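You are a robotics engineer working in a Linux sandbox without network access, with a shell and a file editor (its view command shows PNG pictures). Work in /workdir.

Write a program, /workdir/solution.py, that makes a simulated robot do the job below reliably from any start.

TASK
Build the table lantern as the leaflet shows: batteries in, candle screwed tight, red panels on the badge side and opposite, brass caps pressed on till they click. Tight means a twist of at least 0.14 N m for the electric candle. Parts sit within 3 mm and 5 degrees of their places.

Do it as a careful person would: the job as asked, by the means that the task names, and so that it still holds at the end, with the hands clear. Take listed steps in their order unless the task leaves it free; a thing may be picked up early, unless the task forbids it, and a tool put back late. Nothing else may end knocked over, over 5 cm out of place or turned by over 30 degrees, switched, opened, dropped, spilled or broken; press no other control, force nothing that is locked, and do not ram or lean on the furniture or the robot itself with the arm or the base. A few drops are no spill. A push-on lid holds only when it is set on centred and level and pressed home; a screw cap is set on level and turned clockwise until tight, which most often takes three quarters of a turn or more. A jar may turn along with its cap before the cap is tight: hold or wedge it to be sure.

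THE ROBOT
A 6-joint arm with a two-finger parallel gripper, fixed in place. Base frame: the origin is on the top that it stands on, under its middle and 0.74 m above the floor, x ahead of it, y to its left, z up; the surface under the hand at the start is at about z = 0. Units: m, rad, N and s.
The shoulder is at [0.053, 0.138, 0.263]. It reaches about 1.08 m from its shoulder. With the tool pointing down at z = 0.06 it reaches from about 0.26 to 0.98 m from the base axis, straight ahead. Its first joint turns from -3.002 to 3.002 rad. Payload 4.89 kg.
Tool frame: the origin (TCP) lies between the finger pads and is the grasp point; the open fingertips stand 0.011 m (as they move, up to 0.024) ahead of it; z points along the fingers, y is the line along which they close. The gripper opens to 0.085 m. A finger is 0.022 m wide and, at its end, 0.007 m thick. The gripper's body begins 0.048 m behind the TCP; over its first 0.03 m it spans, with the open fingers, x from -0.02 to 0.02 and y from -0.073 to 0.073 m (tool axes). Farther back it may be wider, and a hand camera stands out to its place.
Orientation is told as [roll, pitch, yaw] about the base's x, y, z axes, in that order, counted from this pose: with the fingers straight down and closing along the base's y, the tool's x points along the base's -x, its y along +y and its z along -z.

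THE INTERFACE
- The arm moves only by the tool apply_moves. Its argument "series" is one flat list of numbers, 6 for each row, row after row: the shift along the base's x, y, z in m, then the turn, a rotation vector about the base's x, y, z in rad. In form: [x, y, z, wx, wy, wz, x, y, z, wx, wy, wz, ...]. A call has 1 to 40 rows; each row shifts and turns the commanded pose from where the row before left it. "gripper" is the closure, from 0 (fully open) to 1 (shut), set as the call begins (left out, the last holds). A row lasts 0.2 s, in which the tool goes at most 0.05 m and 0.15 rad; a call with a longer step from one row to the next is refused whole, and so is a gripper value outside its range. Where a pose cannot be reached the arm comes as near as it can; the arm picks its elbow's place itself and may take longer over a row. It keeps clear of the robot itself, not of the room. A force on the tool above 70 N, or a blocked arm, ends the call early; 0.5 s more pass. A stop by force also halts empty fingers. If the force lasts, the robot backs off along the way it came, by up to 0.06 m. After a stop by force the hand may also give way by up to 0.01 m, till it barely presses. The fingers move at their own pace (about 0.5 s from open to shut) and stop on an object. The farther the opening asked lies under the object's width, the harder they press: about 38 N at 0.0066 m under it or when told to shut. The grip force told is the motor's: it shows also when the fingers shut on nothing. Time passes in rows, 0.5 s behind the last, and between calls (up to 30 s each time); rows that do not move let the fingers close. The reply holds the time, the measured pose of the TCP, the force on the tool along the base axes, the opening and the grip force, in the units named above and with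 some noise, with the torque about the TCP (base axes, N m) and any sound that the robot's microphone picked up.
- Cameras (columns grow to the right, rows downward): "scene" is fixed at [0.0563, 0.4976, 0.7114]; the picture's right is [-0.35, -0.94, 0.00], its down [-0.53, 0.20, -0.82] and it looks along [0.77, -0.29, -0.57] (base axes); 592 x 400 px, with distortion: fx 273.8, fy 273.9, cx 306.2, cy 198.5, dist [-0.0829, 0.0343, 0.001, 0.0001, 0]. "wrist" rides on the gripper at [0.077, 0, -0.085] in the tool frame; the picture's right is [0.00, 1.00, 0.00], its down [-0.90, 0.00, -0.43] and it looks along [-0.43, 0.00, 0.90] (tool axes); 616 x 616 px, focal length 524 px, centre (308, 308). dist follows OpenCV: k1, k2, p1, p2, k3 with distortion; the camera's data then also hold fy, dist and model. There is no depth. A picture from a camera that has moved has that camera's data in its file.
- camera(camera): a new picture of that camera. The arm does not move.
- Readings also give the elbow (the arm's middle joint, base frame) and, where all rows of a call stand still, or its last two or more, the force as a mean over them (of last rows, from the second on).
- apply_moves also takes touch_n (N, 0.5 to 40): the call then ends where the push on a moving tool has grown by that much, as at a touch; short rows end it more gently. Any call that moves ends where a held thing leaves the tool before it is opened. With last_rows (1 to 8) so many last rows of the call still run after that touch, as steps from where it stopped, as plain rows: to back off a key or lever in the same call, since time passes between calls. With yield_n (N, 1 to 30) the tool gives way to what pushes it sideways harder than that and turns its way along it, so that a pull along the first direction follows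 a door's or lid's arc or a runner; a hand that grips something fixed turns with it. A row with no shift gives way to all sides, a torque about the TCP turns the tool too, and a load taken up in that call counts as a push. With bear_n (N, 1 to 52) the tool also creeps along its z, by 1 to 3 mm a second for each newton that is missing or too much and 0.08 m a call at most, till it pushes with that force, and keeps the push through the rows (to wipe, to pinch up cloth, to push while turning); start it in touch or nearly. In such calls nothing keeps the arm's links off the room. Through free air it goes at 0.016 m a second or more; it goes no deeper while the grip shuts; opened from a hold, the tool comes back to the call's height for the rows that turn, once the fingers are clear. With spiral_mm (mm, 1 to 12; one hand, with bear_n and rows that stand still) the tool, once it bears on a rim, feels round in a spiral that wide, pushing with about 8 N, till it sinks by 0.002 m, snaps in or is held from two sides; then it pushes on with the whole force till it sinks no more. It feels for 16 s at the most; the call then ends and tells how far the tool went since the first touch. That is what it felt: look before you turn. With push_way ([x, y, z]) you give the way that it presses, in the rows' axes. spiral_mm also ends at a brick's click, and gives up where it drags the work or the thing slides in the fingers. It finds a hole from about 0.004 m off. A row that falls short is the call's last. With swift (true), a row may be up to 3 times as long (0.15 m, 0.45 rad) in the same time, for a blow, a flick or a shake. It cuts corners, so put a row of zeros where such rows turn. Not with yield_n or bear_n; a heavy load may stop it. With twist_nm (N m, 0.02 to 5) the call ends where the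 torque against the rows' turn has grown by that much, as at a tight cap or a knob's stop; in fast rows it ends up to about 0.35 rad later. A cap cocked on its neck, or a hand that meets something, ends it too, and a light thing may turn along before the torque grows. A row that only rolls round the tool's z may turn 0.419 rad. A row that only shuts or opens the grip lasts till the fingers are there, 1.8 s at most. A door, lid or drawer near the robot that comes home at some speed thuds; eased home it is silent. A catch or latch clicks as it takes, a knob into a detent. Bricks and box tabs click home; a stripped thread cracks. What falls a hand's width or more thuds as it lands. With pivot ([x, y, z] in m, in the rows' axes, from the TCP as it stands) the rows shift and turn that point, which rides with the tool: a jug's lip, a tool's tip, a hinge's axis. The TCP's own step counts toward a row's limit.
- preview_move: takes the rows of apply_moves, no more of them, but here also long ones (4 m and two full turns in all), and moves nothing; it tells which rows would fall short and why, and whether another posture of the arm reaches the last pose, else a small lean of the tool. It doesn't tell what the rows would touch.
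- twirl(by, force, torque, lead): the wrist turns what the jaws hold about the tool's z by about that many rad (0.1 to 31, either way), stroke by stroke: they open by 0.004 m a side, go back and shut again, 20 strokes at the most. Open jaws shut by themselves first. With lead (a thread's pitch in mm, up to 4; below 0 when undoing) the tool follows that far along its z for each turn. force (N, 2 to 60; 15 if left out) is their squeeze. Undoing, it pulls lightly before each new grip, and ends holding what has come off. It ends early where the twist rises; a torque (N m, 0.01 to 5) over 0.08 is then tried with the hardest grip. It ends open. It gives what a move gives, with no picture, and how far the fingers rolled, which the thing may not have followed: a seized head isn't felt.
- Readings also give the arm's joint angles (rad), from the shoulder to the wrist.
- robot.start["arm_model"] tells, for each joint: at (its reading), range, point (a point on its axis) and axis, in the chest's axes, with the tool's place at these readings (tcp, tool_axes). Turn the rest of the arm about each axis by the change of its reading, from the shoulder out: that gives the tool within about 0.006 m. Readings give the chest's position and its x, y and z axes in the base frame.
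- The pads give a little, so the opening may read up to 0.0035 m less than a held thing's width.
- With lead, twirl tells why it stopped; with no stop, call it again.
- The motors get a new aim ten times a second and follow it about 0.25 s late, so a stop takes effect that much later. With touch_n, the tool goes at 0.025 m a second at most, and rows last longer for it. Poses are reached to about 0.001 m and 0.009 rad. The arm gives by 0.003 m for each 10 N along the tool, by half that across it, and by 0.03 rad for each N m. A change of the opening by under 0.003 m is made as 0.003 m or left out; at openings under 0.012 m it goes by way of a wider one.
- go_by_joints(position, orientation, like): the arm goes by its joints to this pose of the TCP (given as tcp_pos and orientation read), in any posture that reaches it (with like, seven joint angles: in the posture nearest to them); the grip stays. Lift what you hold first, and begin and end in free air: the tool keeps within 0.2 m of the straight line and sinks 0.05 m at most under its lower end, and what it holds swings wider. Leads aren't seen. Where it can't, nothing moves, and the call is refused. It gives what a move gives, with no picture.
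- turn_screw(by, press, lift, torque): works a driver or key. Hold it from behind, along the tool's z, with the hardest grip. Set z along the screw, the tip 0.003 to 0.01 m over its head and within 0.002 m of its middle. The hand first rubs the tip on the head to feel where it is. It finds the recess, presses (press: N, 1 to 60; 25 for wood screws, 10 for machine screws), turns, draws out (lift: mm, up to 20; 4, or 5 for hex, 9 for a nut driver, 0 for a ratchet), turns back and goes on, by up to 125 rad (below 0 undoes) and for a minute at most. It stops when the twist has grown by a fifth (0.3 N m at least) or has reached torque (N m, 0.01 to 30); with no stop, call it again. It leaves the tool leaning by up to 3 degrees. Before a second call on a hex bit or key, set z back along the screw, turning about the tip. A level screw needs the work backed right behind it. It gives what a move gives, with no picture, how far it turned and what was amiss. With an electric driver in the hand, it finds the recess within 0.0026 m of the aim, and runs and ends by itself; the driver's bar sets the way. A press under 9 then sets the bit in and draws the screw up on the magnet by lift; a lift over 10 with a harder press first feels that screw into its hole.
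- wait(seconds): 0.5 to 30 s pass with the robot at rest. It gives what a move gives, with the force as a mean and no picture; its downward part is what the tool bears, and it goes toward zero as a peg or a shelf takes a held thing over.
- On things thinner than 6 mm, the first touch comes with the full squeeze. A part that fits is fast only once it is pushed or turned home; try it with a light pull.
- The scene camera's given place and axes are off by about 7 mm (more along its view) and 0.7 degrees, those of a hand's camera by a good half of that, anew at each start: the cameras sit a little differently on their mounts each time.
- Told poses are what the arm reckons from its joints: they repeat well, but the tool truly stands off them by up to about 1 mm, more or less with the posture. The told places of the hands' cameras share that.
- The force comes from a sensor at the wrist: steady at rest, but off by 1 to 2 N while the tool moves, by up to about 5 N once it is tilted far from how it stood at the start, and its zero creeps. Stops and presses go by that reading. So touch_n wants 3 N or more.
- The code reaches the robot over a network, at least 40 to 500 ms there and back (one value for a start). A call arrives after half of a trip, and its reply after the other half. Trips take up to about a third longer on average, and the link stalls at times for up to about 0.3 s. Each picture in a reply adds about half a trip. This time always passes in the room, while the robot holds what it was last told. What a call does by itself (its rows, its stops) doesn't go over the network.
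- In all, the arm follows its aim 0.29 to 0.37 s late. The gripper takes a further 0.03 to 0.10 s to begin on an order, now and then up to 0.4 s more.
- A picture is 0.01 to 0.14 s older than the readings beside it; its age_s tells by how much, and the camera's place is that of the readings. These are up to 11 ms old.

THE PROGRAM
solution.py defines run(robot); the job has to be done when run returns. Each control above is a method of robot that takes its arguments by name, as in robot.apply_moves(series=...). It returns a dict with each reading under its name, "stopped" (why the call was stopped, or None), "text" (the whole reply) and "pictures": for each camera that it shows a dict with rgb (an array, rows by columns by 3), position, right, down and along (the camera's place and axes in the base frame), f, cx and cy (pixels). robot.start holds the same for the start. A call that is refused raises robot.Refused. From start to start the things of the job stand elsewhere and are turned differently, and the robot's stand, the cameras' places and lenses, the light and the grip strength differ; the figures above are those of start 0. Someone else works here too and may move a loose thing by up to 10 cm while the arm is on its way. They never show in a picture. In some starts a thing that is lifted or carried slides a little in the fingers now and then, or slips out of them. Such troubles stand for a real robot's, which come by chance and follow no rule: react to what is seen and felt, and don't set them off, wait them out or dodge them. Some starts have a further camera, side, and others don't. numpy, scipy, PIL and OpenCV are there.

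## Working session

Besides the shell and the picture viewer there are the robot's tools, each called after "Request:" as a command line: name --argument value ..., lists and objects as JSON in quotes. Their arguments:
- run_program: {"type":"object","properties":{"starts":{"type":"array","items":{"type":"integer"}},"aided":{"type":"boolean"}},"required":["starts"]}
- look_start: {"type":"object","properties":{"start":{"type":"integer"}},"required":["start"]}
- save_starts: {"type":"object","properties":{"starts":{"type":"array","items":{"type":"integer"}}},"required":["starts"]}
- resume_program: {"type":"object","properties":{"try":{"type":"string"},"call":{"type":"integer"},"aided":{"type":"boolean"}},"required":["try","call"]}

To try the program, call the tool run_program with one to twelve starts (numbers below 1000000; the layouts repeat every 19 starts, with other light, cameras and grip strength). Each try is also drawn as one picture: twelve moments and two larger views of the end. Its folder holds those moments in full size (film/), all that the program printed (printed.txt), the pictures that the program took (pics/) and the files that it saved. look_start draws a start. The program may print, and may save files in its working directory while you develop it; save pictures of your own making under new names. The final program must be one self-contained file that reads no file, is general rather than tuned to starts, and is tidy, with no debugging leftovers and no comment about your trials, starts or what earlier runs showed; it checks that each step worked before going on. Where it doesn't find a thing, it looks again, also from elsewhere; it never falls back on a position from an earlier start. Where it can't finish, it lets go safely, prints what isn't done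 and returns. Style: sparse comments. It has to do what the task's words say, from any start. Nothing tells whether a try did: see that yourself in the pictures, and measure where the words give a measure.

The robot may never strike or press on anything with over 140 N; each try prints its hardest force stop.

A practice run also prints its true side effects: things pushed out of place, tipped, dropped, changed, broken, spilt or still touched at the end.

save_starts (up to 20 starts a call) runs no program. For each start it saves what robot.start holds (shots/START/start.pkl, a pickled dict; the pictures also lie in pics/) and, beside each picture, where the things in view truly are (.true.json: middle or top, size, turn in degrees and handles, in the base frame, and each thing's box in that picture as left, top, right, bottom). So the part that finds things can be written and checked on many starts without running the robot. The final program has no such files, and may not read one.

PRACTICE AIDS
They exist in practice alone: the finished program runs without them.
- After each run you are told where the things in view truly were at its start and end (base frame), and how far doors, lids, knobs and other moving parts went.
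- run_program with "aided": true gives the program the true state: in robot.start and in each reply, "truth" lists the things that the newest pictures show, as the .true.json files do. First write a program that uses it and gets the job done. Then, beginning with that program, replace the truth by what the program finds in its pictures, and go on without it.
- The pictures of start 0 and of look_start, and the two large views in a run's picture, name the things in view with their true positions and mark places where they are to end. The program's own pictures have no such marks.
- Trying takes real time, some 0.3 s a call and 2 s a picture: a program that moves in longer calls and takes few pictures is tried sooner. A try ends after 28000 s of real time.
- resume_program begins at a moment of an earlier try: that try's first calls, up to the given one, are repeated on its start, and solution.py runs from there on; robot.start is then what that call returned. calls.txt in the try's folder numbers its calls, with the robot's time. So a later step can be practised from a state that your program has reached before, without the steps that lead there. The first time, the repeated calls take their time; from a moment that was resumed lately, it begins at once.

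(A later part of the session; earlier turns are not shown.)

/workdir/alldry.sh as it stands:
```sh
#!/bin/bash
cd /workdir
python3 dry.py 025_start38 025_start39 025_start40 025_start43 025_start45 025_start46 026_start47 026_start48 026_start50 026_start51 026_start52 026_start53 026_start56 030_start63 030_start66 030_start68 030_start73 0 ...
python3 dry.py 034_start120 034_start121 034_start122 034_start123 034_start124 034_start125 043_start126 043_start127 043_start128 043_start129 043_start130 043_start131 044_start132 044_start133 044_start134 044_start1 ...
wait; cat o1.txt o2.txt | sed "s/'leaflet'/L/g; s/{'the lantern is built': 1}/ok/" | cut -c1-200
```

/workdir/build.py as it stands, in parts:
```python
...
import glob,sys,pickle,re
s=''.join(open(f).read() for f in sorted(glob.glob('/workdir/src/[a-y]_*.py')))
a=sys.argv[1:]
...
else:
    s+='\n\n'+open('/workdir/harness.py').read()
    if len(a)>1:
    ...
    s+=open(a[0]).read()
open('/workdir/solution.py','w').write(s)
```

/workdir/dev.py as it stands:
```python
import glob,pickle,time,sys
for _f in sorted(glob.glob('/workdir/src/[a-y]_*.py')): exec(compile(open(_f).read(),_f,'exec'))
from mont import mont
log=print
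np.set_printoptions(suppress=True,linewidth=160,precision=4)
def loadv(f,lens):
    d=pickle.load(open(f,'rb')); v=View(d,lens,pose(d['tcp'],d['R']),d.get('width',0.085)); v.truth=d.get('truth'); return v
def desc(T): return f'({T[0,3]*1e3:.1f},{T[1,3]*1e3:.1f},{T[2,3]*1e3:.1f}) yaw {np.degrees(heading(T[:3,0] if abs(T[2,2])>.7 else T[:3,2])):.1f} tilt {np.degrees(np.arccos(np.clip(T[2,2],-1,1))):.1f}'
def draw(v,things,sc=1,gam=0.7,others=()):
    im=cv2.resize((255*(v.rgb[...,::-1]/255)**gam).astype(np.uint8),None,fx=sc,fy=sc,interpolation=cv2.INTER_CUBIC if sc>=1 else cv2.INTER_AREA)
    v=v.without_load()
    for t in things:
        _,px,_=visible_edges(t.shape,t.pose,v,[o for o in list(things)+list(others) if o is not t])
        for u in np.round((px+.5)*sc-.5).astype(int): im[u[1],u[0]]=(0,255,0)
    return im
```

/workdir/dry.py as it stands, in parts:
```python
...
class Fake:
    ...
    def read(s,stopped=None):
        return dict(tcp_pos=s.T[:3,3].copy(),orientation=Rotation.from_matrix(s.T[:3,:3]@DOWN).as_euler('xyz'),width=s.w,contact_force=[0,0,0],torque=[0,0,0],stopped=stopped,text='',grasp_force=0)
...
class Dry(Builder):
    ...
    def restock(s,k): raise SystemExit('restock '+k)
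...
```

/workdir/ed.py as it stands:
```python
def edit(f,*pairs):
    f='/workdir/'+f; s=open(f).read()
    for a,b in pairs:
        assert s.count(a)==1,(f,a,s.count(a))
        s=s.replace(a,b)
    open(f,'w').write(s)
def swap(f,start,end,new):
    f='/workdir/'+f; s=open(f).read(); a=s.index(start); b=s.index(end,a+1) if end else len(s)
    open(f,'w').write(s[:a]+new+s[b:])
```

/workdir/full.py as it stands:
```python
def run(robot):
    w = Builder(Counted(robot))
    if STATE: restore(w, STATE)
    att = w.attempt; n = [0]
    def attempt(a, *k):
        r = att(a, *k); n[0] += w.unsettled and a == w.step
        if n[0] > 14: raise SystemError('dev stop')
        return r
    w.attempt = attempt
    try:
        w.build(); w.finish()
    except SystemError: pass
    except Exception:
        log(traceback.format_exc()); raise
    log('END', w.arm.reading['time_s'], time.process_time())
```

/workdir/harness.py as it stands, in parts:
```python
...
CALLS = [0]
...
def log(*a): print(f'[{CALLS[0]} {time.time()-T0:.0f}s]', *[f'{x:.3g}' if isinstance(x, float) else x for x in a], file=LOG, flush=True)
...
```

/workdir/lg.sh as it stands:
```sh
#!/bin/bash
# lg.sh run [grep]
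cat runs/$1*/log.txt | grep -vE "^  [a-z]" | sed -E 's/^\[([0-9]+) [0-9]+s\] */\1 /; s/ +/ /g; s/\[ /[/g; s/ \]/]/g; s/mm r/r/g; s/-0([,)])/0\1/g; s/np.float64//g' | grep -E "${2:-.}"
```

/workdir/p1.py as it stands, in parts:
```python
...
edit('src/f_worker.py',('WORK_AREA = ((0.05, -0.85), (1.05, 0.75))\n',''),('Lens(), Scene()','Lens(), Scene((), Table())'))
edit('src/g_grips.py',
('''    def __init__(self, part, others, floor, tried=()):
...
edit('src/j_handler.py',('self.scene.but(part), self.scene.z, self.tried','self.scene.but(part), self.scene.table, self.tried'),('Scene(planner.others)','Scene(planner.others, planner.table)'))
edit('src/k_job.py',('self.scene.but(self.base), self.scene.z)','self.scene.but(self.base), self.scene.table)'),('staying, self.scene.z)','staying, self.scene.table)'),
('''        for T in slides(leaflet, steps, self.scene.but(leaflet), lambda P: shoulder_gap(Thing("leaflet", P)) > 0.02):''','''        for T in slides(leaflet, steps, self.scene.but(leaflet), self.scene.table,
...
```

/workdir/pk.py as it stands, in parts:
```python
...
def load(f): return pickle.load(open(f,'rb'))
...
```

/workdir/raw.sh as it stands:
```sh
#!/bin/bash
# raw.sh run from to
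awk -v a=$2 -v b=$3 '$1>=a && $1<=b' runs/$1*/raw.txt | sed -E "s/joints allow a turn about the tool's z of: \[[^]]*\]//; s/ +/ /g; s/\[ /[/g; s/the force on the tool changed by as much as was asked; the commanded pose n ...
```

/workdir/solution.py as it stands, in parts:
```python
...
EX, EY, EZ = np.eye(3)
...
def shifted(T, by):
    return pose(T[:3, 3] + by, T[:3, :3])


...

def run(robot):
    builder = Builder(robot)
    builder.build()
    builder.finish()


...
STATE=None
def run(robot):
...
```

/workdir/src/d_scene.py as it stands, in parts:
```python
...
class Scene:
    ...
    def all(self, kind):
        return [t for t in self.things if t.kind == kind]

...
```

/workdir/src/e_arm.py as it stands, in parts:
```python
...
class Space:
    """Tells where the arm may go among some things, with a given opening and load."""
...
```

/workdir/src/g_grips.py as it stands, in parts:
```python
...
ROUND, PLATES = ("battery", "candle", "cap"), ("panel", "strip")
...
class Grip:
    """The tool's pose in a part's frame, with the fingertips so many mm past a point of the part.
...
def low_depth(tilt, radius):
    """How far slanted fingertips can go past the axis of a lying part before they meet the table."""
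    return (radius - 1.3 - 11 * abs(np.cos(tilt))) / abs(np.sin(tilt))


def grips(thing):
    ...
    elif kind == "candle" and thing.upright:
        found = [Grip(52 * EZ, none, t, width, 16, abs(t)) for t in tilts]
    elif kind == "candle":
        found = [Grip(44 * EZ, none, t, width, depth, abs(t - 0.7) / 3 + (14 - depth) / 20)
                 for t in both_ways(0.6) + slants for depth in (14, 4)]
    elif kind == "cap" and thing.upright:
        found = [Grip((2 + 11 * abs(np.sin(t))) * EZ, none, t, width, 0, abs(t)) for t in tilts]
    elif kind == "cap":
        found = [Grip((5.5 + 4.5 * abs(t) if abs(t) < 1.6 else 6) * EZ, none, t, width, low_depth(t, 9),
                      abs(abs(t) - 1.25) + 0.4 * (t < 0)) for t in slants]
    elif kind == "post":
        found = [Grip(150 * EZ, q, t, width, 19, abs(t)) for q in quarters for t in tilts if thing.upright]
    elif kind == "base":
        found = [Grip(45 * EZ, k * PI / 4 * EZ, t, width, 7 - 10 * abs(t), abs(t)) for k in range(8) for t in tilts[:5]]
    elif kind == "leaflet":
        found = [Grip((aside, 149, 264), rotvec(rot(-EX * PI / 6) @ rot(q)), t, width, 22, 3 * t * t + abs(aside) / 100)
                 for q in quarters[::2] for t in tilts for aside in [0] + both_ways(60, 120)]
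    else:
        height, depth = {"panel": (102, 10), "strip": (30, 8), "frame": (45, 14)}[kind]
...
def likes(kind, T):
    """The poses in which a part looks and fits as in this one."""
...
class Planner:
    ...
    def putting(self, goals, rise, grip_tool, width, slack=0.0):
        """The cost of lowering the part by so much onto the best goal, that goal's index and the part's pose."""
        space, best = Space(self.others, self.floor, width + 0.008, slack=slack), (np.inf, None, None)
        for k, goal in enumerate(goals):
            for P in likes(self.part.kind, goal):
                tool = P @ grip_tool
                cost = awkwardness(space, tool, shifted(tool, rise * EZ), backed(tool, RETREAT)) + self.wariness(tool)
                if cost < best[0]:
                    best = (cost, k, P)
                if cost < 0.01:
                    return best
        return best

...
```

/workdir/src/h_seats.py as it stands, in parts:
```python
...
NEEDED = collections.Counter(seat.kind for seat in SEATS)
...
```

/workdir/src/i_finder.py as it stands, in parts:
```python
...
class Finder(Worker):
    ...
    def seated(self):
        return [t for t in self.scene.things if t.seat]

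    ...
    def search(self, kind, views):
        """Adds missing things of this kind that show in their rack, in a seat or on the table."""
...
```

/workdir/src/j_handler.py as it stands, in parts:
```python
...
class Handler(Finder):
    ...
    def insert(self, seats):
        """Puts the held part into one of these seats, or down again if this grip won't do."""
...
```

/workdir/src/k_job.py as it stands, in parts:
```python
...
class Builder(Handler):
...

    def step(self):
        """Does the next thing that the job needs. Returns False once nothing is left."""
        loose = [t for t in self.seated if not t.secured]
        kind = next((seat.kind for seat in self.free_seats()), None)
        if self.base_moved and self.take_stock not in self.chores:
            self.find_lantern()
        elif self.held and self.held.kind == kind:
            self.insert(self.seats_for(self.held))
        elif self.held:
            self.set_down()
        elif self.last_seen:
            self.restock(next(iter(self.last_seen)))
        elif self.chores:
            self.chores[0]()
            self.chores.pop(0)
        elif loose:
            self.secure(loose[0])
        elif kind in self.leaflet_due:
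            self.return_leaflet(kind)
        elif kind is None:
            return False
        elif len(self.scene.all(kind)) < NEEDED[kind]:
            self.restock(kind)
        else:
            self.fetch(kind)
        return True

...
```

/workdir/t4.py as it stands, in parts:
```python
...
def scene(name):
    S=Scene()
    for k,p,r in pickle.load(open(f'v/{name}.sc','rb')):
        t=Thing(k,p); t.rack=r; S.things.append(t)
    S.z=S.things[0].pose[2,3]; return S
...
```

```bash
cd /workdir && grep -n -E "TAKE cap|DOWN|SETBACK|gripped|PUT (1[6-9])" runs/048_start170/log.txt | grep -A3 -E "TAKE cap" | cut -c1-200 | head -80
```

```text
54:[66 339s] TAKE cap (869.3,-362.5,28.9) yaw 74.9 tilt 90.0 0.05 [-0.45  1.23  0.71  2.01  1.93  1.37]
56:[71 347s]   gripped 0.0179 d(-0.4,-1.2,-0.5)mm r(0,-0,0) [0.4 0.5 0. ] 29.9
57:[72 349s] DOWN (319.6,-650.0,28.9) yaw 0.0 tilt 90.0
58:[73 350s] SETBACK stopped in row 4: the held thing left the tool; the commanded pose is now the measured one
--
63:[82 365s] TAKE cap (873.9,-370.3,19.9) yaw 0.0 tilt 0.0 0.2 [-0.53  1.21  0.73  2.03  1.74 -2.11]
65:[87 375s]   gripped 0.0175 d(-0.2,-0.2,-0.3)mm r(1,-1,-4) [0.3 0.1 0. ] 29.6
66:[88 377s] DOWN (330.0,-650.0,19.9) yaw 0.0 tilt 0.0
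71:[98 395s]   gripped 0.0141 d(-0.1,-0.1,-0.9)mm r(-0,3,4) [0.6 0.  0.9] 30.4
--
263:[399 1058s] TAKE cap (330.0,-650.0,19.9) yaw 0.0 tilt 0.0 0.315 [-1.37  0.8   1.52  2.33  1.57 -1.37]
265:[404 1067s]   gripped 0.0179 d(0.5,-1.8,-0.4)mm r(2,-5,-9) [0.6 0.4 0.6] 29.4
266:[405 1070s] PUT 19 [-0.82  0.51  1.45  1.96  1.57 -1.58]
276:[420 1104s] TAKE cap (518.0,42.0,28.9) yaw 62.8 tilt 90.0 0.859 [0.14 0.68 1.87 2.04 2.17 2.35]
278:[425 1118s]   gripped 0.0179 d(-1.5,0.7,0.7)mm r(3,-0,-2) [ 0.8  1.4 -0.5] 30
279:[426 1120s] SETBACK the cap slipped out of the fingers
283:[435 1134s] TAKE cap (667.0,-204.5,28.9) yaw -76.5 tilt 90.0 0.763 [-0.44  0.71  1.86  2.78  1.83 -2.27]
285:[440 1146s]   gripped 0.0179 d(0.2,0.5,-0.5)mm r(-3,1,3) [0.2 0.6 0.7] 29.1
286:[441 1148s] DOWN (664.8,101.0,28.9) yaw 60.0 tilt 90.0
287:[442 1152s] SETBACK stopped in row 11: the held thing left the tool; the commanded pose is now the measured one
--
292:[451 1169s] TAKE cap (640.7,-167.5,28.9) yaw 23.4 tilt 90.0 0.859 [-0.29  0.97  1.21  1.54  2.04  2.6 ]
294:[456 1177s]   gripped 0.0171 d(-0.2,0.4,-0.6)mm r(-2,-0,0) [ 1.3  2.5 -0.5] 30.1
295:[457 1179s] PUT 18 [-0.94  0.57  1.41  1.42  0.96  0.74]
307:[474 1227s] TAKE cap (556.6,-253.5,28.9) yaw -113.3 tilt 90.0 1.05 [-0.41  0.73  1.95  2.69  2.3  -1.57]
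309:[479 1238s]   gripped 0.0179 d(-0.9,0.3,0.4)mm r(2,-3,-2) [ 0.4  1.8 -0.3] 29.5
310:[480 1240s] DOWN (670.0,99.7,28.9) yaw 90.0 tilt 90.0
313:[485 1272s] TAKE cap (670.0,99.7,28.9) yaw 90.0 tilt 90.0 0.859 [0.25 0.84 1.61 2.22 2.31 1.91]
315:[490 1280s]   gripped 0.0171 d(0.6,-0.1,-0.5)mm r(1,1,-1) [0.5 1.2 0. ] 29.5
316:[491 1282s] PUT 16 [-0.91  1.02  0.6   1.08  0.95  0.77]
317:[492 1288s] SETBACK stopped in row 20: the held thing left the tool; the commanded pose is now the measured one
--
322:[501 1303s] TAKE cap (696.5,-230.9,28.9) yaw 26.2 tilt 90.0 2.32 [-0.46  0.75  1.78  2.8   1.77  0.63]
324:[506 1312s]   gripped 0.022 d(0.3,0.4,0.1)mm r(1,-4,1) [-0.3  0.2  0.4] 30
325:[507 1315s] DOWN (664.8,101.0,28.9) yaw 60.0 tilt 90.0
328:[512 1327s] TAKE cap (664.8,101.0,28.9) yaw 60.0 tilt 90.0 0.859 [0.19 0.95 1.28 1.66 2.13 2.45]
330:[517 1336s]   gripped 0.0171 d(-0.7,-0.0,-0.4)mm r(3,3,1) [ 1.2  1.6 -0.4] 29.1
331:[518 1338s] PUT 16 [-0.91  1.03  0.6   1.08  0.95  0.77]
343:[535 1384s] TAKE cap (556.9,84.1,28.9) yaw -141.9 tilt 90.0 0.321 [-0.12  0.49  2.19  2.68  1.57 -0.79]
345:[540 1393s]   gripped 0.0171 d(0.7,-0.5,-0.5)mm r(0,-4,3) [0.  0.2 0.6] 29.8
346:[541 1395s] DOWN (664.8,101.0,28.9) yaw 60.0 tilt 90.0
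349:[546 1407s] TAKE cap (664.8,101.0,28.9) yaw 60.0 tilt 90.0 0.859 [0.19 0.95 1.28 1.66 2.13 2.45]
351:[551 1415s]   gripped 0.0171 d(-0.5,0.3,1.0)mm r(-2,-0,2) [ 0.5  1.6 -0.7] 29.9
352:[552 1417s] PUT 17 [-0.36  0.6   1.67  2.8   2.2  -2.35]
```

```bash
cd /workdir && cat sv.py; python3 sv.py 048_start158 399 405 408; ./raw.sh 048_start158 396 411
```

```text
"""sv.py run call[:x0,y0,size] ... [-o overlay]"""
from dev import *
def loadview(run,n,lens=None):
    d=pickle.load(open(glob.glob(f'/workdir/runs/{run}*/v{int(n):03d}.pkl')[0],'rb')); s=d['state']
    if lens is None: lens=Lens(); lens.error=np.array(s['err']); lens.cast=np.array(s['cast'],np.float32)
    T=d['told']; v=View(dict(rgb=cv2.imdecode(d['jpg'],1),position=T[:3,3],right=T[:3,0],down=T[:3,1],along=T[:3,2],f=d['f'],cx=d['mid'][0]+.5,cy=d['mid'][1]+.5),lens,d['tool'],d['width'])
    v.things=[]; v.truth=d['truth']; v.state=s
    for k,x in enumerate(s['things']):
        t=Thing(x['kind'],None); t.__dict__.update({a:np.array(b) if isinstance(b,list) else b for a,b in x.items()}); v.things.append(t)
        if k==s['held']: t.pose=v.tool@np.array(s['hold']); v.held=t; v.load=[copy.copy(t)]
    return v
if __name__=='__main__':
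    a=[x for x in sys.argv[2:] if x[0]!='-']; ims=[]; run=sys.argv[1]
    S=616 if len(a)<=2 else 420 if len(a)<=6 else 320
    for x in a:
        if '/' in x: run,x=x.split('/')
        n,_,c=x.partition(':'); v=loadview(run,n)
        x0,y0,sz=map(int,c.split(',')) if c else (0,0,616); sc=S/sz
        im=draw(v,v.things if '-o' in sys.argv else [],sc)[int(y0*sc):int(y0*sc)+S,int(x0*sc):int(x0*sc)+S]
        im=cv2.resize(im,(S,S)); cv2.putText(im,n,(4,16),0,.6,(0,255,255),2); ims.append(im)
    mont(ims,'v/a.png',min(len(ims),2 if len(a)==4 else 3 if len(a)<=6 else 4),1)
396 4 [0.93 0.24 49.93 0.74 -0.84 1.12] {} t 1066.8 [736.7 -371. 311.5] [0.0,-0.004,-1.948] F [0.2,-0.3,0.3] M [0.02,0.04,0.0] w 0.0221 0.1| 
397 2 [0. 0. 0. ] {'gripper': 0.6} t 1069.6 [736.7 -371.1 311.3] [0.0,-0.004,-1.948] F [0.5,-0.3,0.4] M [0.02,0.08,0.0] w 0.034 0.1| mean force: [0.33,-0.15,0.35] 
398 17 [-12.61 245.48 -218.01 -757.32 119.05 251.47] {} t 1074.2 [724.5 -125.2 93.3] [0.002,-0.77,-1.724] F [-2.4,1.1,3.3] M [0.18,-0.26,0.25] w 0.034 0.0| 
400 16 [-6.21 -43.77 -46.53 -0.01 0.03 -16.99] {'touch_n': 6} t 1079.0 [719.1 -169.4 47.5] [0.0,-0.769,-1.74] F [-2.1,1.3,3.0] M [0.13,-0.22,0.21] w 0.034 0.0| 
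401 2 [0. 0. 0. ] {'gripper': 1.0} t 1080.5 [719.5 -169.4 48.1] [0.002,-0.769,-1.742] F [-1.6,1.2,4.7] M [0.08,-0.27,0.26] w 0.0161 31.6| mean force: [-1.94,1.29,3.99] 
402 6 [0. 0. 30. ] {} t 1082.6 [718.2 -169.5 76.9] [0.0,-0.768,-1.742] F [-2.4,0.5,2.0] M [0.14,-0.26,0.23] w 0.0161 31.8| 
403 35 [95.73 -150.58 203.39 102.83 1160. 2840.63] {} t 1091.1 [814.7 -319.9 280. ] [-0.005,0.8,1.447] F [-2.8,0.8,3.4] M [0.27,-0.28,0.28] w 0.0161 31.6| 
404 4 [-0.03 -0.01 -18.91 -0.03 0.07 0.07] {'touch_n': 6} t 1092.8 [815.1 -320. 261.4] [-0.005,0.8,1.447] F [-3.1,0.6,3.0] M [0.25,-0.31,0.3] w 0.0161 32.3| 
406 10 [0.62 -0.51 -16.87 -2.08 0.35 -0.14] {'touch_n': 10} t 1095.7 [815.2 -319.7 258.8] [-0.009,0.808,1.443] F [-2.6,0.9,4.2] M [0.22,-0.25,0.25] w 0.0161 31.3 stopped in row 7: TOUCH 
407 1 [0. 0. 2.69 -0. -0. 0. ] {'touch_n': 6} t 1096.8 [814.9 -320. 260.8] [-0.002,0.801,1.457] F [-2.2,1.2,2.5] M [0.15,-0.22,0.21] w 0.0161 32.1| 
409 10 [-0.26 0.41 -17.16 -2.88 0.33 1.47] {'touch_n': 10} t 1099.4 [815.3 -319.8 258.3] [0.0,0.808,1.456] F [-2.7,0.9,3.0] M [0.19,-0.27,0.26] w 0.0 25.0 stopped in row 6: TOUCH 
410 12 [-24.41 9.62 161.71 802.44 -82.61 -17.49] {} t 1102.8 [791.2 -310.5 420.8] [0.0,-0.002,1.457] F [0.1,0.4,0.3] M [-0.07,0.03,0.01] w 0.0 25.2| mean force: [0.17,0.67,0.67] heard: thud,thud
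411 2 [0. 0. 0. ] {'gripper': 0.0} t 1104.8 [791.2 -310.5 420.7] [0.0,-0.002,1.457] F [0.6,0.3,0.2] M [-0.06,0.1,0.01] w 0.0851 0.0| mean force: [0.3,0.33,0.39] 
```

View /workdir/v/a.png

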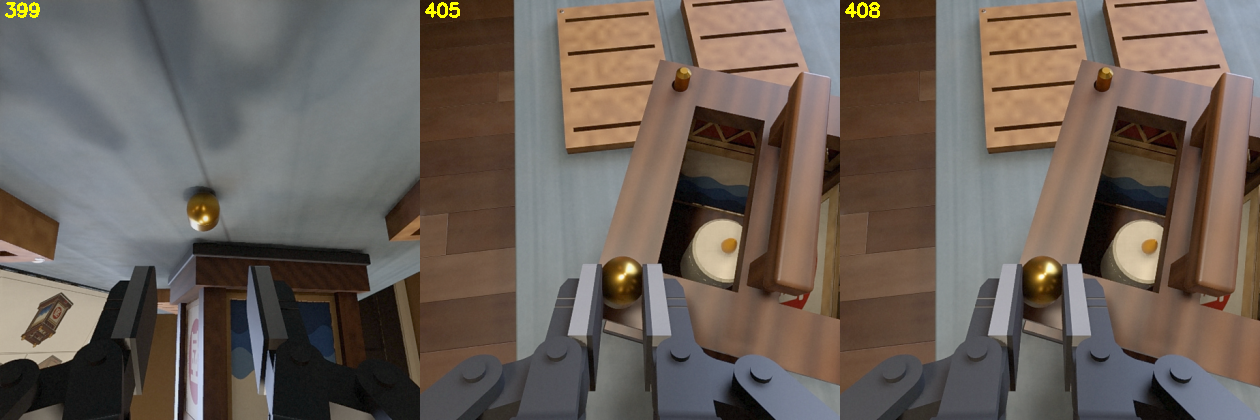

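```bash
cd /workdir && ./lg.sh 048_start170 | awk '$1>=451 && $1<=474' | cut -c1-120; python3 sv.py 048_start158 405:230,340,130 405:230,340,130 048_start170/460:230,340,130 -o; cp v/a.png v/b.png; python3 sv.py 048_start158 405:230,340,130 408:230,340,130 048_start170/460:230,340,130; python3 -c "
import cv2,numpy as np
cv2.imwrite('v/a.png',np.vstack([cv2.imread('v/a.png'),cv2.imread('v/b.png')]))"
python3 - <<'E'
import pickle
for n in (399,405,408):
    d=pickle.load(open(f'/workdir/runs/048_start158/v{n}.pkl','rb')); t=d['truth']; t=t['things'] if isinstance(t,dict) else t
    print(n,[x for x in t if 'cap' in x['name']])
E
```

```text
451 hint cap (640.9,-167.3,28.9) yaw 22.8 tilt 90.0 0.61 -> 0.603 ['(640.7,-167.5,28.9) yaw 23.4 tilt 90.0']
451 search cap ['(640.7,-167.5,28.9) yaw 23.4 tilt 90.0']
451 TAKE cap (640.7,-167.5,28.9) yaw 23.4 tilt 90.0 0.859 [-0.29 0.97 1.21 1.54 2.04 2.6]
454 confirm d(0.0,-0.3,0.4)r(-23,0,0) 0.623 53
456 gripped 0.0171 d(-0.2,0.4,-0.6)r(-2,0,0) [1.3 2.5 -0.5] 30.1
457 PUT 18 [-0.94 0.57 1.41 1.42 0.96 0.74]
460 hold d(0.5,-0.1,0.0)r(0,-4,0) 0.716 31
460 lantern d(-0.0,0.2,0.0)r(0,0,0) 0.641 53
461 lower d(0.1,0.1,2.1)r(2,-1,-2) [1.3 0.3 7.2]
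466 lantern d(-0.2,-0.1,-0.2)r(0,0,0) 0.702 566
467 PRESS cap 0 2.3
468 push [0.16 -0.14 2.1] [0.2 0.2 6.6]
469 push [0.06 0.36 1.9] [0.2 0. 10.7]
470 push [0.56 -0.44 1.7] [-0.4 0.5 15.3]
471 push [0.76 -0.44 1.6] [-0.6 0.4 19.1]
472 push [0.16 -0.34 0.5] [-0.2 0.2 23.6]
473 pressed True 0.998
474 TAKE cap (556.6,-253.5,28.9) yaw -113.3 tilt 90.0 1.05 [-0.41 0.73 1.95 2.69 2.3 -1.57]
399 []
405 []
408 []
```

View /workdir/v/a.png

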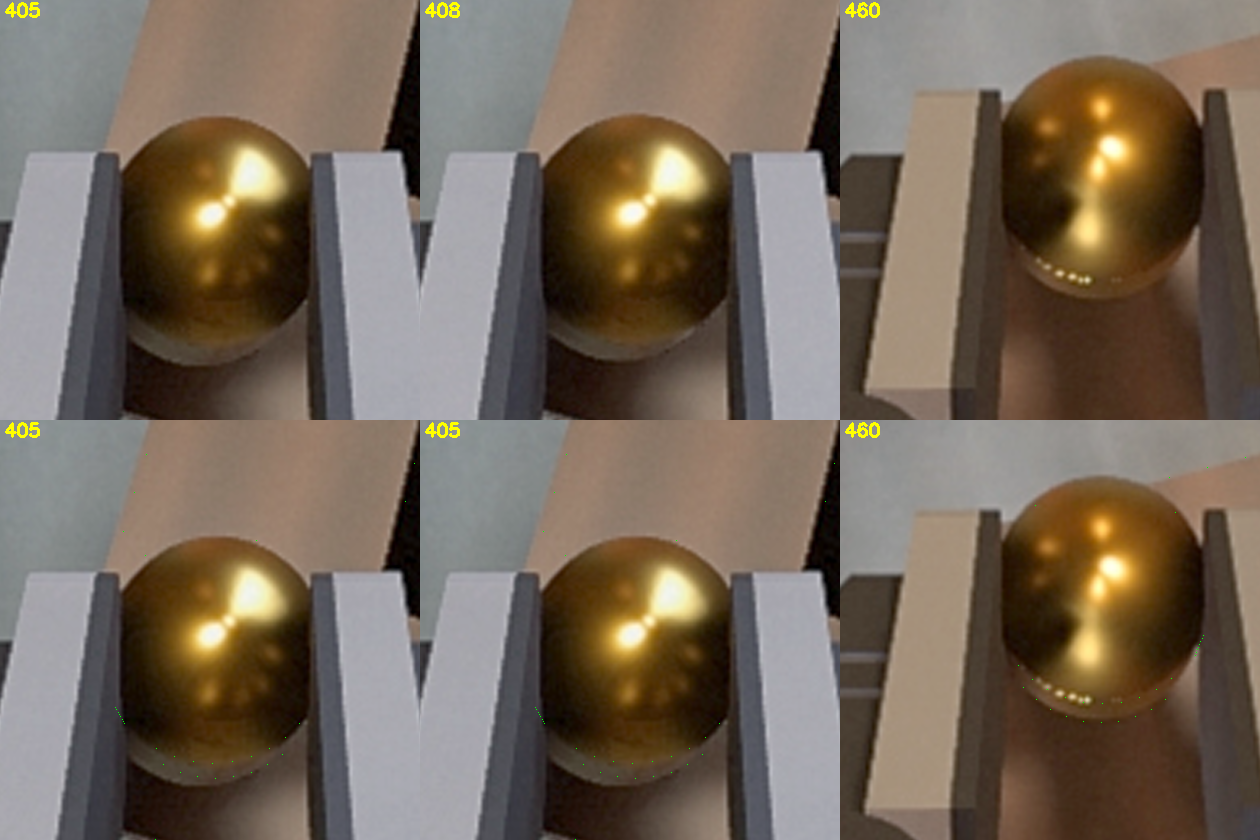

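```bash
cd /workdir && cat > t59.py <<'E'
import glob,re,collections
rows=[]
for f in sorted(glob.glob('runs/0[4-9][0-9]*/log.txt')):
    if int(f[5:8])<43: continue
    cur=None
    for l in open(f):
        m=re.match(r'\[(\d+) \d+s\] *(.*)',l)
        if not m: continue
        t=m[2]
        if t.startswith('TAKE'):
            cur=dict(run=f.split('/')[1],n=m[1],low=[],put=False,slip=False,tilt=re.search(r'tilt ([\d.]+) ([\d.e-]+)',t).groups()) if t.split()[1]=='cap' else None
            if cur: rows.append(cur)
        if not cur: continue
        if t.startswith('confirm'): cur['conf']=re.search(r'd\(([^)]*)\)',t)[1]
        if t.startswith('gripped'): cur.setdefault('w',float(t.split()[1])); cur.setdefault('g',re.search(r'd\(([^)]*)\)',t)[1])
        if t.startswith('PUT'): cur['put']=True
        if t.startswith('hold'): cur.setdefault('hold',re.search(r'd\(([^)]*)\)',t)[1])
        if t.startswith(('lower','spiral')): cur['low'].append(t[0]+re.search(r',([-\d.]+)\)mm',t)[1])
        if 'slipped' in t: cur['slip']=True
by=collections.defaultdict(list)
for r in rows:
    if r['put'] and r['low']: by[(r['tilt'][0],r['w'])].append(r)
for k in sorted(by):
    bad=[r for r in by[k] if float(r['low'][0][1:])>6.5]
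    print(k,len(by[k]),len(bad))
    for r in bad: print('    ',r['run'],r['n'],r['tilt'][1],r['conf'],r['g'],r.get('hold'),r['low'],r['slip'])
print(collections.Counter((r['tilt'][0],round(float(r['tilt'][1]),1)) for r in rows if r['put']))
E
python3 t59.py
```

```text
('0.0', 0.0177) 1 0
('0.0', 0.0179) 1 0
('90.0', 0.0161) 1 1
     048_start158 396 0.859 0.0,-0.0,1.1 -0.3,1.8,-1.4 -0.3,0.1,0.0 ['l14.0', 'l13.5'] True
('90.0', 0.0166) 1 0
('90.0', 0.0167) 1 0
('90.0', 0.0168) 3 1
     046_start147 382 0.859 0.0,0.6,2.4 1.4,1.8,-0.8 0.1,-0.3,0.0 ['l14.3', 'l14.2', 's14.2', 'l4.0', 'l4.0'] False
('90.0', 0.017) 5 0
('90.0', 0.0171) 11 0
('90.0', 0.0172) 21 0
('90.0', 0.0173) 26 2
     046_start142 489 0.859 0.0,-0.4,-1.6 -0.5,-0.8,-0.4 -0.2,-0.0,-0.0 ['l10.9', 'l10.8', 's10.8', 'l1.0'] False
     046_start143 470 0.859 0.0,1.6,0.4 -0.7,2.6,-0.2 -0.4,-0.5,-0.0 ['l12.5', 'l12.7', 's12.7', 'l3.2', 'l3.2'] False
('90.0', 0.0175) 4 0
('90.0', 0.0176) 2 0
('90.0', 0.0177) 2 0
('90.0', 0.0179) 4 0
('90.0', 0.018) 15 0
('90.0', 0.0181) 1 0
Counter({('90.0', 0.9): 81, ('90.0', 0.8): 9, ('90.0', 1.2): 7, ('90.0', 1.3): 5, ('90.0', 1.1): 5, ('90.0', 1.4): 4, ('0.0', 0.3): 2, ('90.0', 1.0): 2, ('0.0', 0.5): 1, ('90.0', 2.3): 1})
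```

```bash
cd /workdir && python3 - <<'E'
import sys; sys.path.insert(0,'/workdir')
from ed import *
edit('src/g_grips.py',
("""        found = [Grip((5.5 + 4.5 * abs(t) if abs(t) < 1.6 else 6) * EZ, none, t, width, low_depth(t, 9),
                      abs(abs(t) - 1.25) + 0.4 * (t < 0)) for t in slants]
""","""        found = [Grip(np.interp(abs(t), (0.8, 1.0, 1.6, 1.9), (6.5, 9, 11.5, 6)) * EZ, none, t, width, low_depth(t, 9),
                      abs(abs(t) - 1.15) + 0.6 * (t < 0)) for t in slants]
"""),
("""        space, best = Space(self.others, self.floor, width + 0.008, slack=slack), (np.inf, None, None)
        for k, goal in enumerate(goals):
            for P in likes(self.part.kind, goal):
                tool = P @ grip_tool
""","""        space, best = Space(self.others, self.floor, width + 0.008, slack=slack), (np.inf, None, None)
        for k, goal in enumerate(goals):
            short_of_click = 0.003 * EZ * (self.part.kind == "cap" and goal[2, 2] > 0.9)
            for P in likes(self.part.kind, goal):
                tool = shifted(P, short_of_click) @ grip_tool
"""))
edit('src/k_job.py',
("""        elif len(self.scene.all(kind)) < NEEDED[kind]:
            self.restock(kind)
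""","""        elif self.short_of(kind):
            self.restock(kind)
"""),
("""    def step(self):
""","""    def short_of(self, kind):
        \"\"\"Whether a missing part has to be sought now. Small ones can wait until their fellows are seated.\"\"\"
        known = self.scene.all(kind)
        return len(known) < NEEDED[kind] and (kind not in ROUND or all(t.seat for t in known))

    def step(self):
"""))
E
cat dry.py; time ./alldry.sh
```

```text
"""dry.py [-v] run... : plan the whole job offline from a run's first full state"""
from wk import *
import wk,dev,traceback,warnings; warnings.simplefilter("ignore")
LOGS=[]
import os
def _log(*a):
    LOGS.append(a)
    if os.environ.get("V") and a[0][0]!=" ": print(round(time.process_time()),*a,file=sys.stderr,flush=True)
dev.log=_log
dev.diff=diff; dev.save=lambda w:0
class Fake:
    class Refused(Exception): pass
    def __init__(s,T): s.T=T; s.w=.085; s.start=s.read(); s.next=0; s.q=[]
    def read(s,stopped=None):
        return dict(tcp_pos=s.T[:3,3].copy(),orientation=Rotation.from_matrix(s.T[:3,:3]@DOWN).as_euler('xyz'),width=s.w,contact_force=[0,0,0],torque=[0,0,0],stopped=stopped,text='',grasp_force=0)
    def apply_moves(s,series,gripper=None,**k):
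        for r in np.reshape(series,(-1,6)): s.T=pose(s.T[:3,3]+r[:3],rot(r[3:])@s.T[:3,:3]); q=joints_for(s.T); s.q+=[q]*(q is not None)
        if gripper is not None: s.w=max((1-gripper)*OPEN,s.next); s.next=0
        return s.read()
class Dry(Builder):
    def snap(s):
        if s.held: s.held.pose=s.arm.tool@s.hold
        class V:
            def without_load(s): return s
        return V()
    def restock(s,k): raise SystemExit('restock '+k)
    def see_leaflet(s,*a): pass
    def confirm(s,*a): pass
    def see_hold(s,*a): pass
    def see_lantern(s,v): return s.base.pose
    def find_lantern(s): s.base_moved=False
    def close_on(s,tool,g): s.arm.robot.next=g.least; return super().close_on(tool,g)
    def lower(s,goal,*st): s.arm.line(s.over(goal,max(st[-1][0],0)))
    def push(s,t,*a): return True
    def screw(s,c):
        s.close_on,keep=(lambda *a:1/0),s.close_on
        try: super().screw(c)
        except ZeroDivisionError: pass
        finally: s.close_on=keep
    def press(s,part):
        th=s.arm.through; s.arm.through=lambda *st,**k: th((shifted(st[-1][0],.008*EZ),.04))
        try: super().press(part)
        finally: s.arm.through=th
def first_state(run):
    for f in sorted(glob.glob(f'runs/{run}*/st*.pkl')):
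        s=pickle.load(open(f,'rb'))
        if 'take_stock' not in s['chores']: return s
def dry(s,change=None):
    LOGS.clear(); w=Dry(Fake(np.array(s['aim']))); restore(w,s); t=time.time(); w.arm.robot.w=0
    if change: change(w)
    for L in w.scene.all('leaflet'):
        if shoulder_gap(L)<.011: w.nudge(L)
    import io,contextlib; o=io.StringIO()
    with contextlib.redirect_stdout(o):
        try: w.build(); w.finish()
        except SystemExit as e: print(e)
        except Exception as e: print(' '.join(traceback.format_exc().split(chr(10))[-5:])[-300:])
    q=np.array(w.arm.robot.q); c=collections.Counter(a[0] for a in LOGS)
    return f"{time.time()-t:.0f}s down {c['DOWN']} slide {[a[1] for a in LOGS if a[0]=='SLIDE']} q {q.min(0)[:2].round(1)} {dict(collections.Counter(o.getvalue().strip().split(chr(10))))}"
if __name__=='__main__':
    for r in sys.argv[1:]:
        if r=='-v': continue
        print(r,dry(first_state(r)),flush=True)
        if '-v' in sys.argv:
            for a in LOGS:
                if a[0][0]!=' ': print(*a)
025_start38 26s down 1 slide [L, L] q [-1.2 -0.6] ok
025_start39 23s down 2 slide [L, L] q [-1.6 -0.1] ok
025_start40 21s down 1 slide [L, L] q [-1.6 -0.5] ok
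025_start43 22s down 1 slide [L, L] q [-1.6 -0.3] ok
025_start45 30s down 1 slide [L, L] q [-1.7 -0.3] ok
025_start46 25s down 2 slide [L, L] q [-1.5 -0.5] ok
026_start47 49s down 4 slide [L, L, L, L] q [-1.6 -0.4] ok
026_start48 20s down 2 slide [] q [-1.2 -0.1] ok
026_start50 20s down 3 slide ['base'] q [-1.2 -0.1] ok
026_start51 15s down 1 slide [] q [-1.2 -0.4] ok
026_start52 24s down 2 slide [L, L] q [-1.6 -0.3] ok
026_start53 21s down 0 slide [L, L] q [-1.6 -0.4] ok
026_start56 54s down 4 slide [L, L, L] q [-1.6 -0.9] ok
030_start63 38s down 3 slide [L, L, L] q [-1.6 -0.5] ok
030_start66 28s down 2 slide [L, L] q [-1.5 -0.8] ok
030_start68 17s down 0 slide [L, L] q [-1.6 -0.4] ok
030_start73 19s down 1 slide [L, L] q [-1.6 -0.2] ok
030_start74 28s down 2 slide [L, L] q [-1.8 -0.6] ok
Traceback (most recent call last):
  File "/workdir/dry.py", line 63, in <module>
    print(r,dry(first_state(r)),flush=True)
            ~~~^^^^^^^^^^^^^^^^
  File "/workdir/dry.py", line 49, in dry
    LOGS.clear(); w=Dry(Fake(np.array(s['aim']))); restore(w,s); t=time.time(); w.arm.robot.w=0
                                      ~^^^^^^^
TypeError: 'NoneType' object is not subscriptable
034_start120 38s down 2 slide [L, L, L] q [-1.7 -0.5] ok
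034_start121 14s down 0 slide [L, L] q [-1.7 -0.3] {'restock cap': 1}
034_start122 29s down 3 slide [L, L] q [-1.7 -0.2] ok
034_start123 44s down 2 slide [L, L] q [-1.5 -0.1] ok
034_start124 21s down 2 slide [L, L] q [-1.8 -0.2] ok
034_start125 16s down 0 slide [L, L] q [-1.7 -0.4] ok
043_start126 15s down 0 slide ['base'] q [-1.2 -0.1] ok
043_start127 15s down 1 slide [] q [-1.3 -0.4] ok
043_start128 24s down 2 slide [L, L] q [-1.6 -0.3] ok
043_start129 21s down 0 slide [L, L] q [-1.7 -0.5] ok
043_start130 17s down 1 slide [] q [-1.1 -0.2] ok
043_start131 33s down 2 slide [L, L] q [-1.8 -0.4] ok
044_start132 47s down 3 slide [L, L, L] q [-1.7 -0.7] ok
044_start133 30s down 1 slide ['base', L] q [-1.2 -0.6] ok
044_start134 20s down 2 slide [L, L] q [-1.7 -0.1] ok
044_start135 19s down 1 slide [L, L] q [-1.7 -0.3] ok
044_start136 21s down 2 slide [L, L] q [-1.7 -0.1] ok
045_start137 32s down 3 slide [L, L, L] q [-1.6 -0.4] ok
045_start139 36s down 2 slide [L, L, L] q [-1.7 -0.4] ok
045_start142 35s down 2 slide [L, L] q [-1.4 -0.1] ok
real	8m49.386s
user	16m12.736s
sys	0m10.825s
```

```bash
cd /workdir && cat > multi.py <<'E'
"""multi.py script run:call ... : dev build that picks its state by the tool's place"""
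import glob,sys,pickle
s=''.join(open(f).read() for f in sorted(glob.glob('/workdir/src/[a-y]_*.py')))+'\n\n'+open('/workdir/harness.py').read()
S=[]
for a in sys.argv[2:]:
    r,n=a.split(':'); d=glob.glob(f'/workdir/runs/{r}*')[0]; S.append((int(n),pickle.load(open(f'{d}/st{int(n):03d}.pkl','rb'))))
s+=f'\nSTATES={S!r}\n'+open(sys.argv[1]).read().replace('def run(robot):\n',"def run(robot):\n    CALLS[0], STATE = min(STATES, key=lambda s: np.linalg.norm(np.array(s[1]['aim'])[:3, 3] - robot.start['tcp_pos']))\n")
open('/workdir/solution.py','w').write(s)
E
for s in 154 155 158 168 169 170; do echo $s $(./lg.sh 048_start$s "PUT 15|TAKE cap" | grep -A1 "PUT 15" | tail -1 | cut -d' ' -f1); done
```

```text
154 358
155 364
158 396
168 366
169 424
170 399
```

```bash
cd /workdir && python3 multi.py full.py 048_start154:358 048_start155:364 048_start158:396 048_start168:366 048_start169:424 048_start170:399
```

```text
(no output)
```

Request:
resume_program --try "048_start158" --call 396 --aided true

```text
start 158: the program ran to its end; ended at 1299 s after 107 calls; force stops 0; side effects: none; picture: runs/049_start158/film.png
truly, at the start (base frame, m): lantern base middle [0.736, -0.372, 0.048], turned 68.0 degrees; lantern battery middle [0.892, -0.364, 0.045], turned 2.0 degrees; lantern battery middle [0.886, -0.276, 0.045], turned -49.0 degrees; grooved post middle [0.59, -0.198, 0.122], turned 90.0 degrees; grooved post middle [0.59, -0.142, 0.122], turned 180.0 degrees; grooved post middle [0.59, -0.088, 0.122], turned 90.0 degrees; grooved post middle [0.59, -0.033, 0.122], turned 0.0 degrees; red paper panel middle [0.63, -0.715, 0.08], turned 180.0 degrees; lattice strip middle [0.795, -0.713, 0.043], turned 180.0 degrees; blue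 paper panel middle [0.63, -0.66, 0.08], turned -180.0 degrees; lattice strip middle [0.795, -0.658, 0.043], turned 180.0 degrees; red paper panel middle [0.63, -0.605, 0.08], turned 180.0 degrees; lattice strip middle [0.795, -0.603, 0.043], turned 180.0 degrees; blue paper panel middle [0.63, -0.545, 0.08], turned -180.0 degrees; lattice strip middle [0.795, -0.548, 0.043], turned 180.0 degrees; lantern top frame middle [0.798, -0.008, 0.045], turned 170.0 degrees
truly, at the end (base frame, m): lantern base middle [0.735, -0.372, 0.048], turned 68.0 degrees; grooved post middle [0.768, -0.447, 0.131], turned 68.0 degrees; grooved post middle [0.811, -0.339, 0.131], turned 158.0 degrees; grooved post middle [0.703, -0.297, 0.131], turned -111.0 degrees; grooved post middle [0.66, -0.404, 0.131], turned -22.0 degrees; red paper panel middle [0.79, -0.393, 0.111], turned 68.0 degrees; lattice strip middle [0.682, -0.351, 0.186], turned -112.0 degrees; blue paper panel middle [0.714, -0.426, 0.111], turned -22.0 degrees; lattice strip middle [0.757, -0.318, 0.186], turned 158.0 degrees; red paper panel middle [0.682, -0.351, 0.111], turned -112.0 degrees; lattice strip middle [0.79, -0.393, 0.186], turned 68.0 degrees; blue paper panel middle [0.757, -0.318, 0.111], turned -22.0 degrees; lantern top frame middle [0.736, -0.371, 0.23], turned 68.0 degrees; electric candle middle [0.735, -0.372, 0.103], turned -72.0 degrees; corner cap middle [0.66, -0.404, 0.228], turned -113.0 degrees; corner cap middle [0.703, -0.297, 0.228], turned 114.0 degrees
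the lantern is built
```

Request:
resume_program --try "048_start154" --call 358 --aided true

```text
start 154: the program ran to its end; ended at 1255 s after 112 calls; force stops 0; side effects: none; picture: runs/050_start154/film.png
truly, at the start (base frame, m): lantern base middle [0.694, -0.346, 0.048], turned -115.0 degrees; lantern battery middle [0.67, -0.207, 0.045], turned 152.0 degrees; lantern battery middle [0.805, -0.176, 0.045], turned -50.0 degrees; grooved post middle [0.59, -0.148, 0.122], turned 90.0 degrees; grooved post middle [0.59, -0.092, 0.122], turned 180.0 degrees; grooved post middle [0.59, -0.038, 0.122], turned 90.0 degrees; grooved post middle [0.59, 0.017, 0.122], turned 0.0 degrees; red paper panel middle [0.63, -0.665, 0.08], turned 180.0 degrees; lattice strip middle [0.795, -0.663, 0.043], turned 180.0 degrees; blue paper panel middle [0.63, -0.61, 0.08], turned -180.0 degrees; lattice strip middle [0.795, -0.608, 0.043], turned 180.0 degrees; red paper panel middle [0.63, -0.555, 0.08], turned 180.0 degrees; lattice strip middle [0.795, -0.553, 0.043], turned 180.0 degrees; blue paper panel middle [0.63, -0.495, 0.08], turned -180.0 degrees; lattice strip middle [0.795, -0.498, 0.043], turned 180.0 degrees; lantern top frame middle [0.811, 0.104, 0.045], turned 74.0 degrees
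truly, at the end (base frame, m): lantern base middle [0.685, -0.346, 0.048], turned -114.0 degrees; grooved post middle [0.714, -0.423, 0.131], turned 66.0 degrees; grooved post middle [0.761, -0.316, 0.131], turned 156.0 degrees; grooved post middle [0.608, -0.376, 0.131], turned -24.0 degrees; grooved post middle [0.655, -0.269, 0.131], turned -114.0 degrees; red paper panel middle [0.738, -0.37, 0.111], turned 66.0 degrees; lattice strip middle [0.631, -0.323, 0.186], turned -114.0 degrees; blue paper panel middle [0.662, -0.399, 0.111], turned -24.0 degrees; lattice strip middle [0.738, -0.37, 0.186], turned 66.0 degrees; red paper panel middle [0.631, -0.323, 0.111], turned -114.0 degrees; lattice strip middle [0.661, -0.399, 0.186], turned -24.0 degrees; blue paper panel middle [0.708, -0.292, 0.111], turned -24.0 degrees; lattice strip middle [0.708, -0.293, 0.186], turned -24.0 degrees; lantern top frame middle [0.684, -0.346, 0.23], turned 66.0 degrees; electric candle middle [0.685, -0.346, 0.103], turned 61.0 degrees; corner cap middle [0.655, -0.269, 0.228], turned 164.0 degrees
setback: the fingers missed the cap
the lantern is built
```

Request:
resume_program --try "048_start155" --call 364 --aided true

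```text
start 155: the program ran to its end; ended at 1113 s after 96 calls; force stops 0; side effects: none; picture: runs/051_start155/film.png
truly, at the start (base frame, m): lantern base middle [0.66, -0.329, 0.048], turned 171.0 degrees; lantern battery middle [0.545, -0.209, 0.045], turned 152.0 degrees; lantern battery middle [0.847, -0.224, 0.045], turned -47.0 degrees; grooved post middle [0.59, -0.148, 0.122], turned 90.0 degrees; grooved post middle [0.59, -0.092, 0.122], turned 180.0 degrees; grooved post middle [0.59, -0.038, 0.122], turned 90.0 degrees; grooved post middle [0.59, 0.017, 0.122], turned 0.0 degrees; red paper panel middle [0.63, -0.665, 0.08], turned -180.0 degrees; lattice strip middle [0.795, -0.663, 0.043], turned -180.0 degrees; blue paper panel middle [0.63, -0.61, 0.08], turned -180.0 degrees; lattice strip middle [0.795, -0.608, 0.043], turned -180.0 degrees; red paper panel middle [0.63, -0.555, 0.08], turned -180.0 degrees; lattice strip middle [0.795, -0.553, 0.043], turned -180.0 degrees; blue paper panel middle [0.63, -0.495, 0.08], turned -180.0 degrees; lattice strip middle [0.795, -0.498, 0.043], turned -180.0 degrees; lantern top frame middle [0.764, -0.026, 0.045], turned 97.0 degrees
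truly, at the end (base frame, m): lantern base middle [0.66, -0.328, 0.048], turned 171.0 degrees; lantern battery middle [0.652, -0.327, 0.081], turned -26.0 degrees; lantern battery middle [0.669, -0.329, 0.081], turned 124.0 degrees; grooved post middle [0.708, -0.394, 0.131], turned 81.0 degrees; grooved post middle [0.726, -0.28, 0.131], turned 171.0 degrees; grooved post middle [0.594, -0.376, 0.131], turned -9.0 degrees; grooved post middle [0.612, -0.262, 0.131], turned -99.0 degrees; red paper panel middle [0.651, -0.386, 0.111], turned -9.0 degrees; lattice strip middle [0.717, -0.337, 0.186], turned 81.0 degrees; blue paper panel middle [0.717, -0.337, 0.111], turned 81.0 degrees; lattice strip middle [0.651, -0.385, 0.186], turned -9.0 degrees; red paper panel middle [0.669, -0.271, 0.111], turned 171.0 degrees; lattice strip middle [0.669, -0.271, 0.186], turned 171.0 degrees; blue paper panel middle [0.603, -0.319, 0.111], turned -99.0 degrees; lattice strip middle [0.603, -0.319, 0.186], turned -99.0 degrees; lantern top frame middle [0.661, -0.328, 0.23], turned 171.0 degrees
the lantern is built
```

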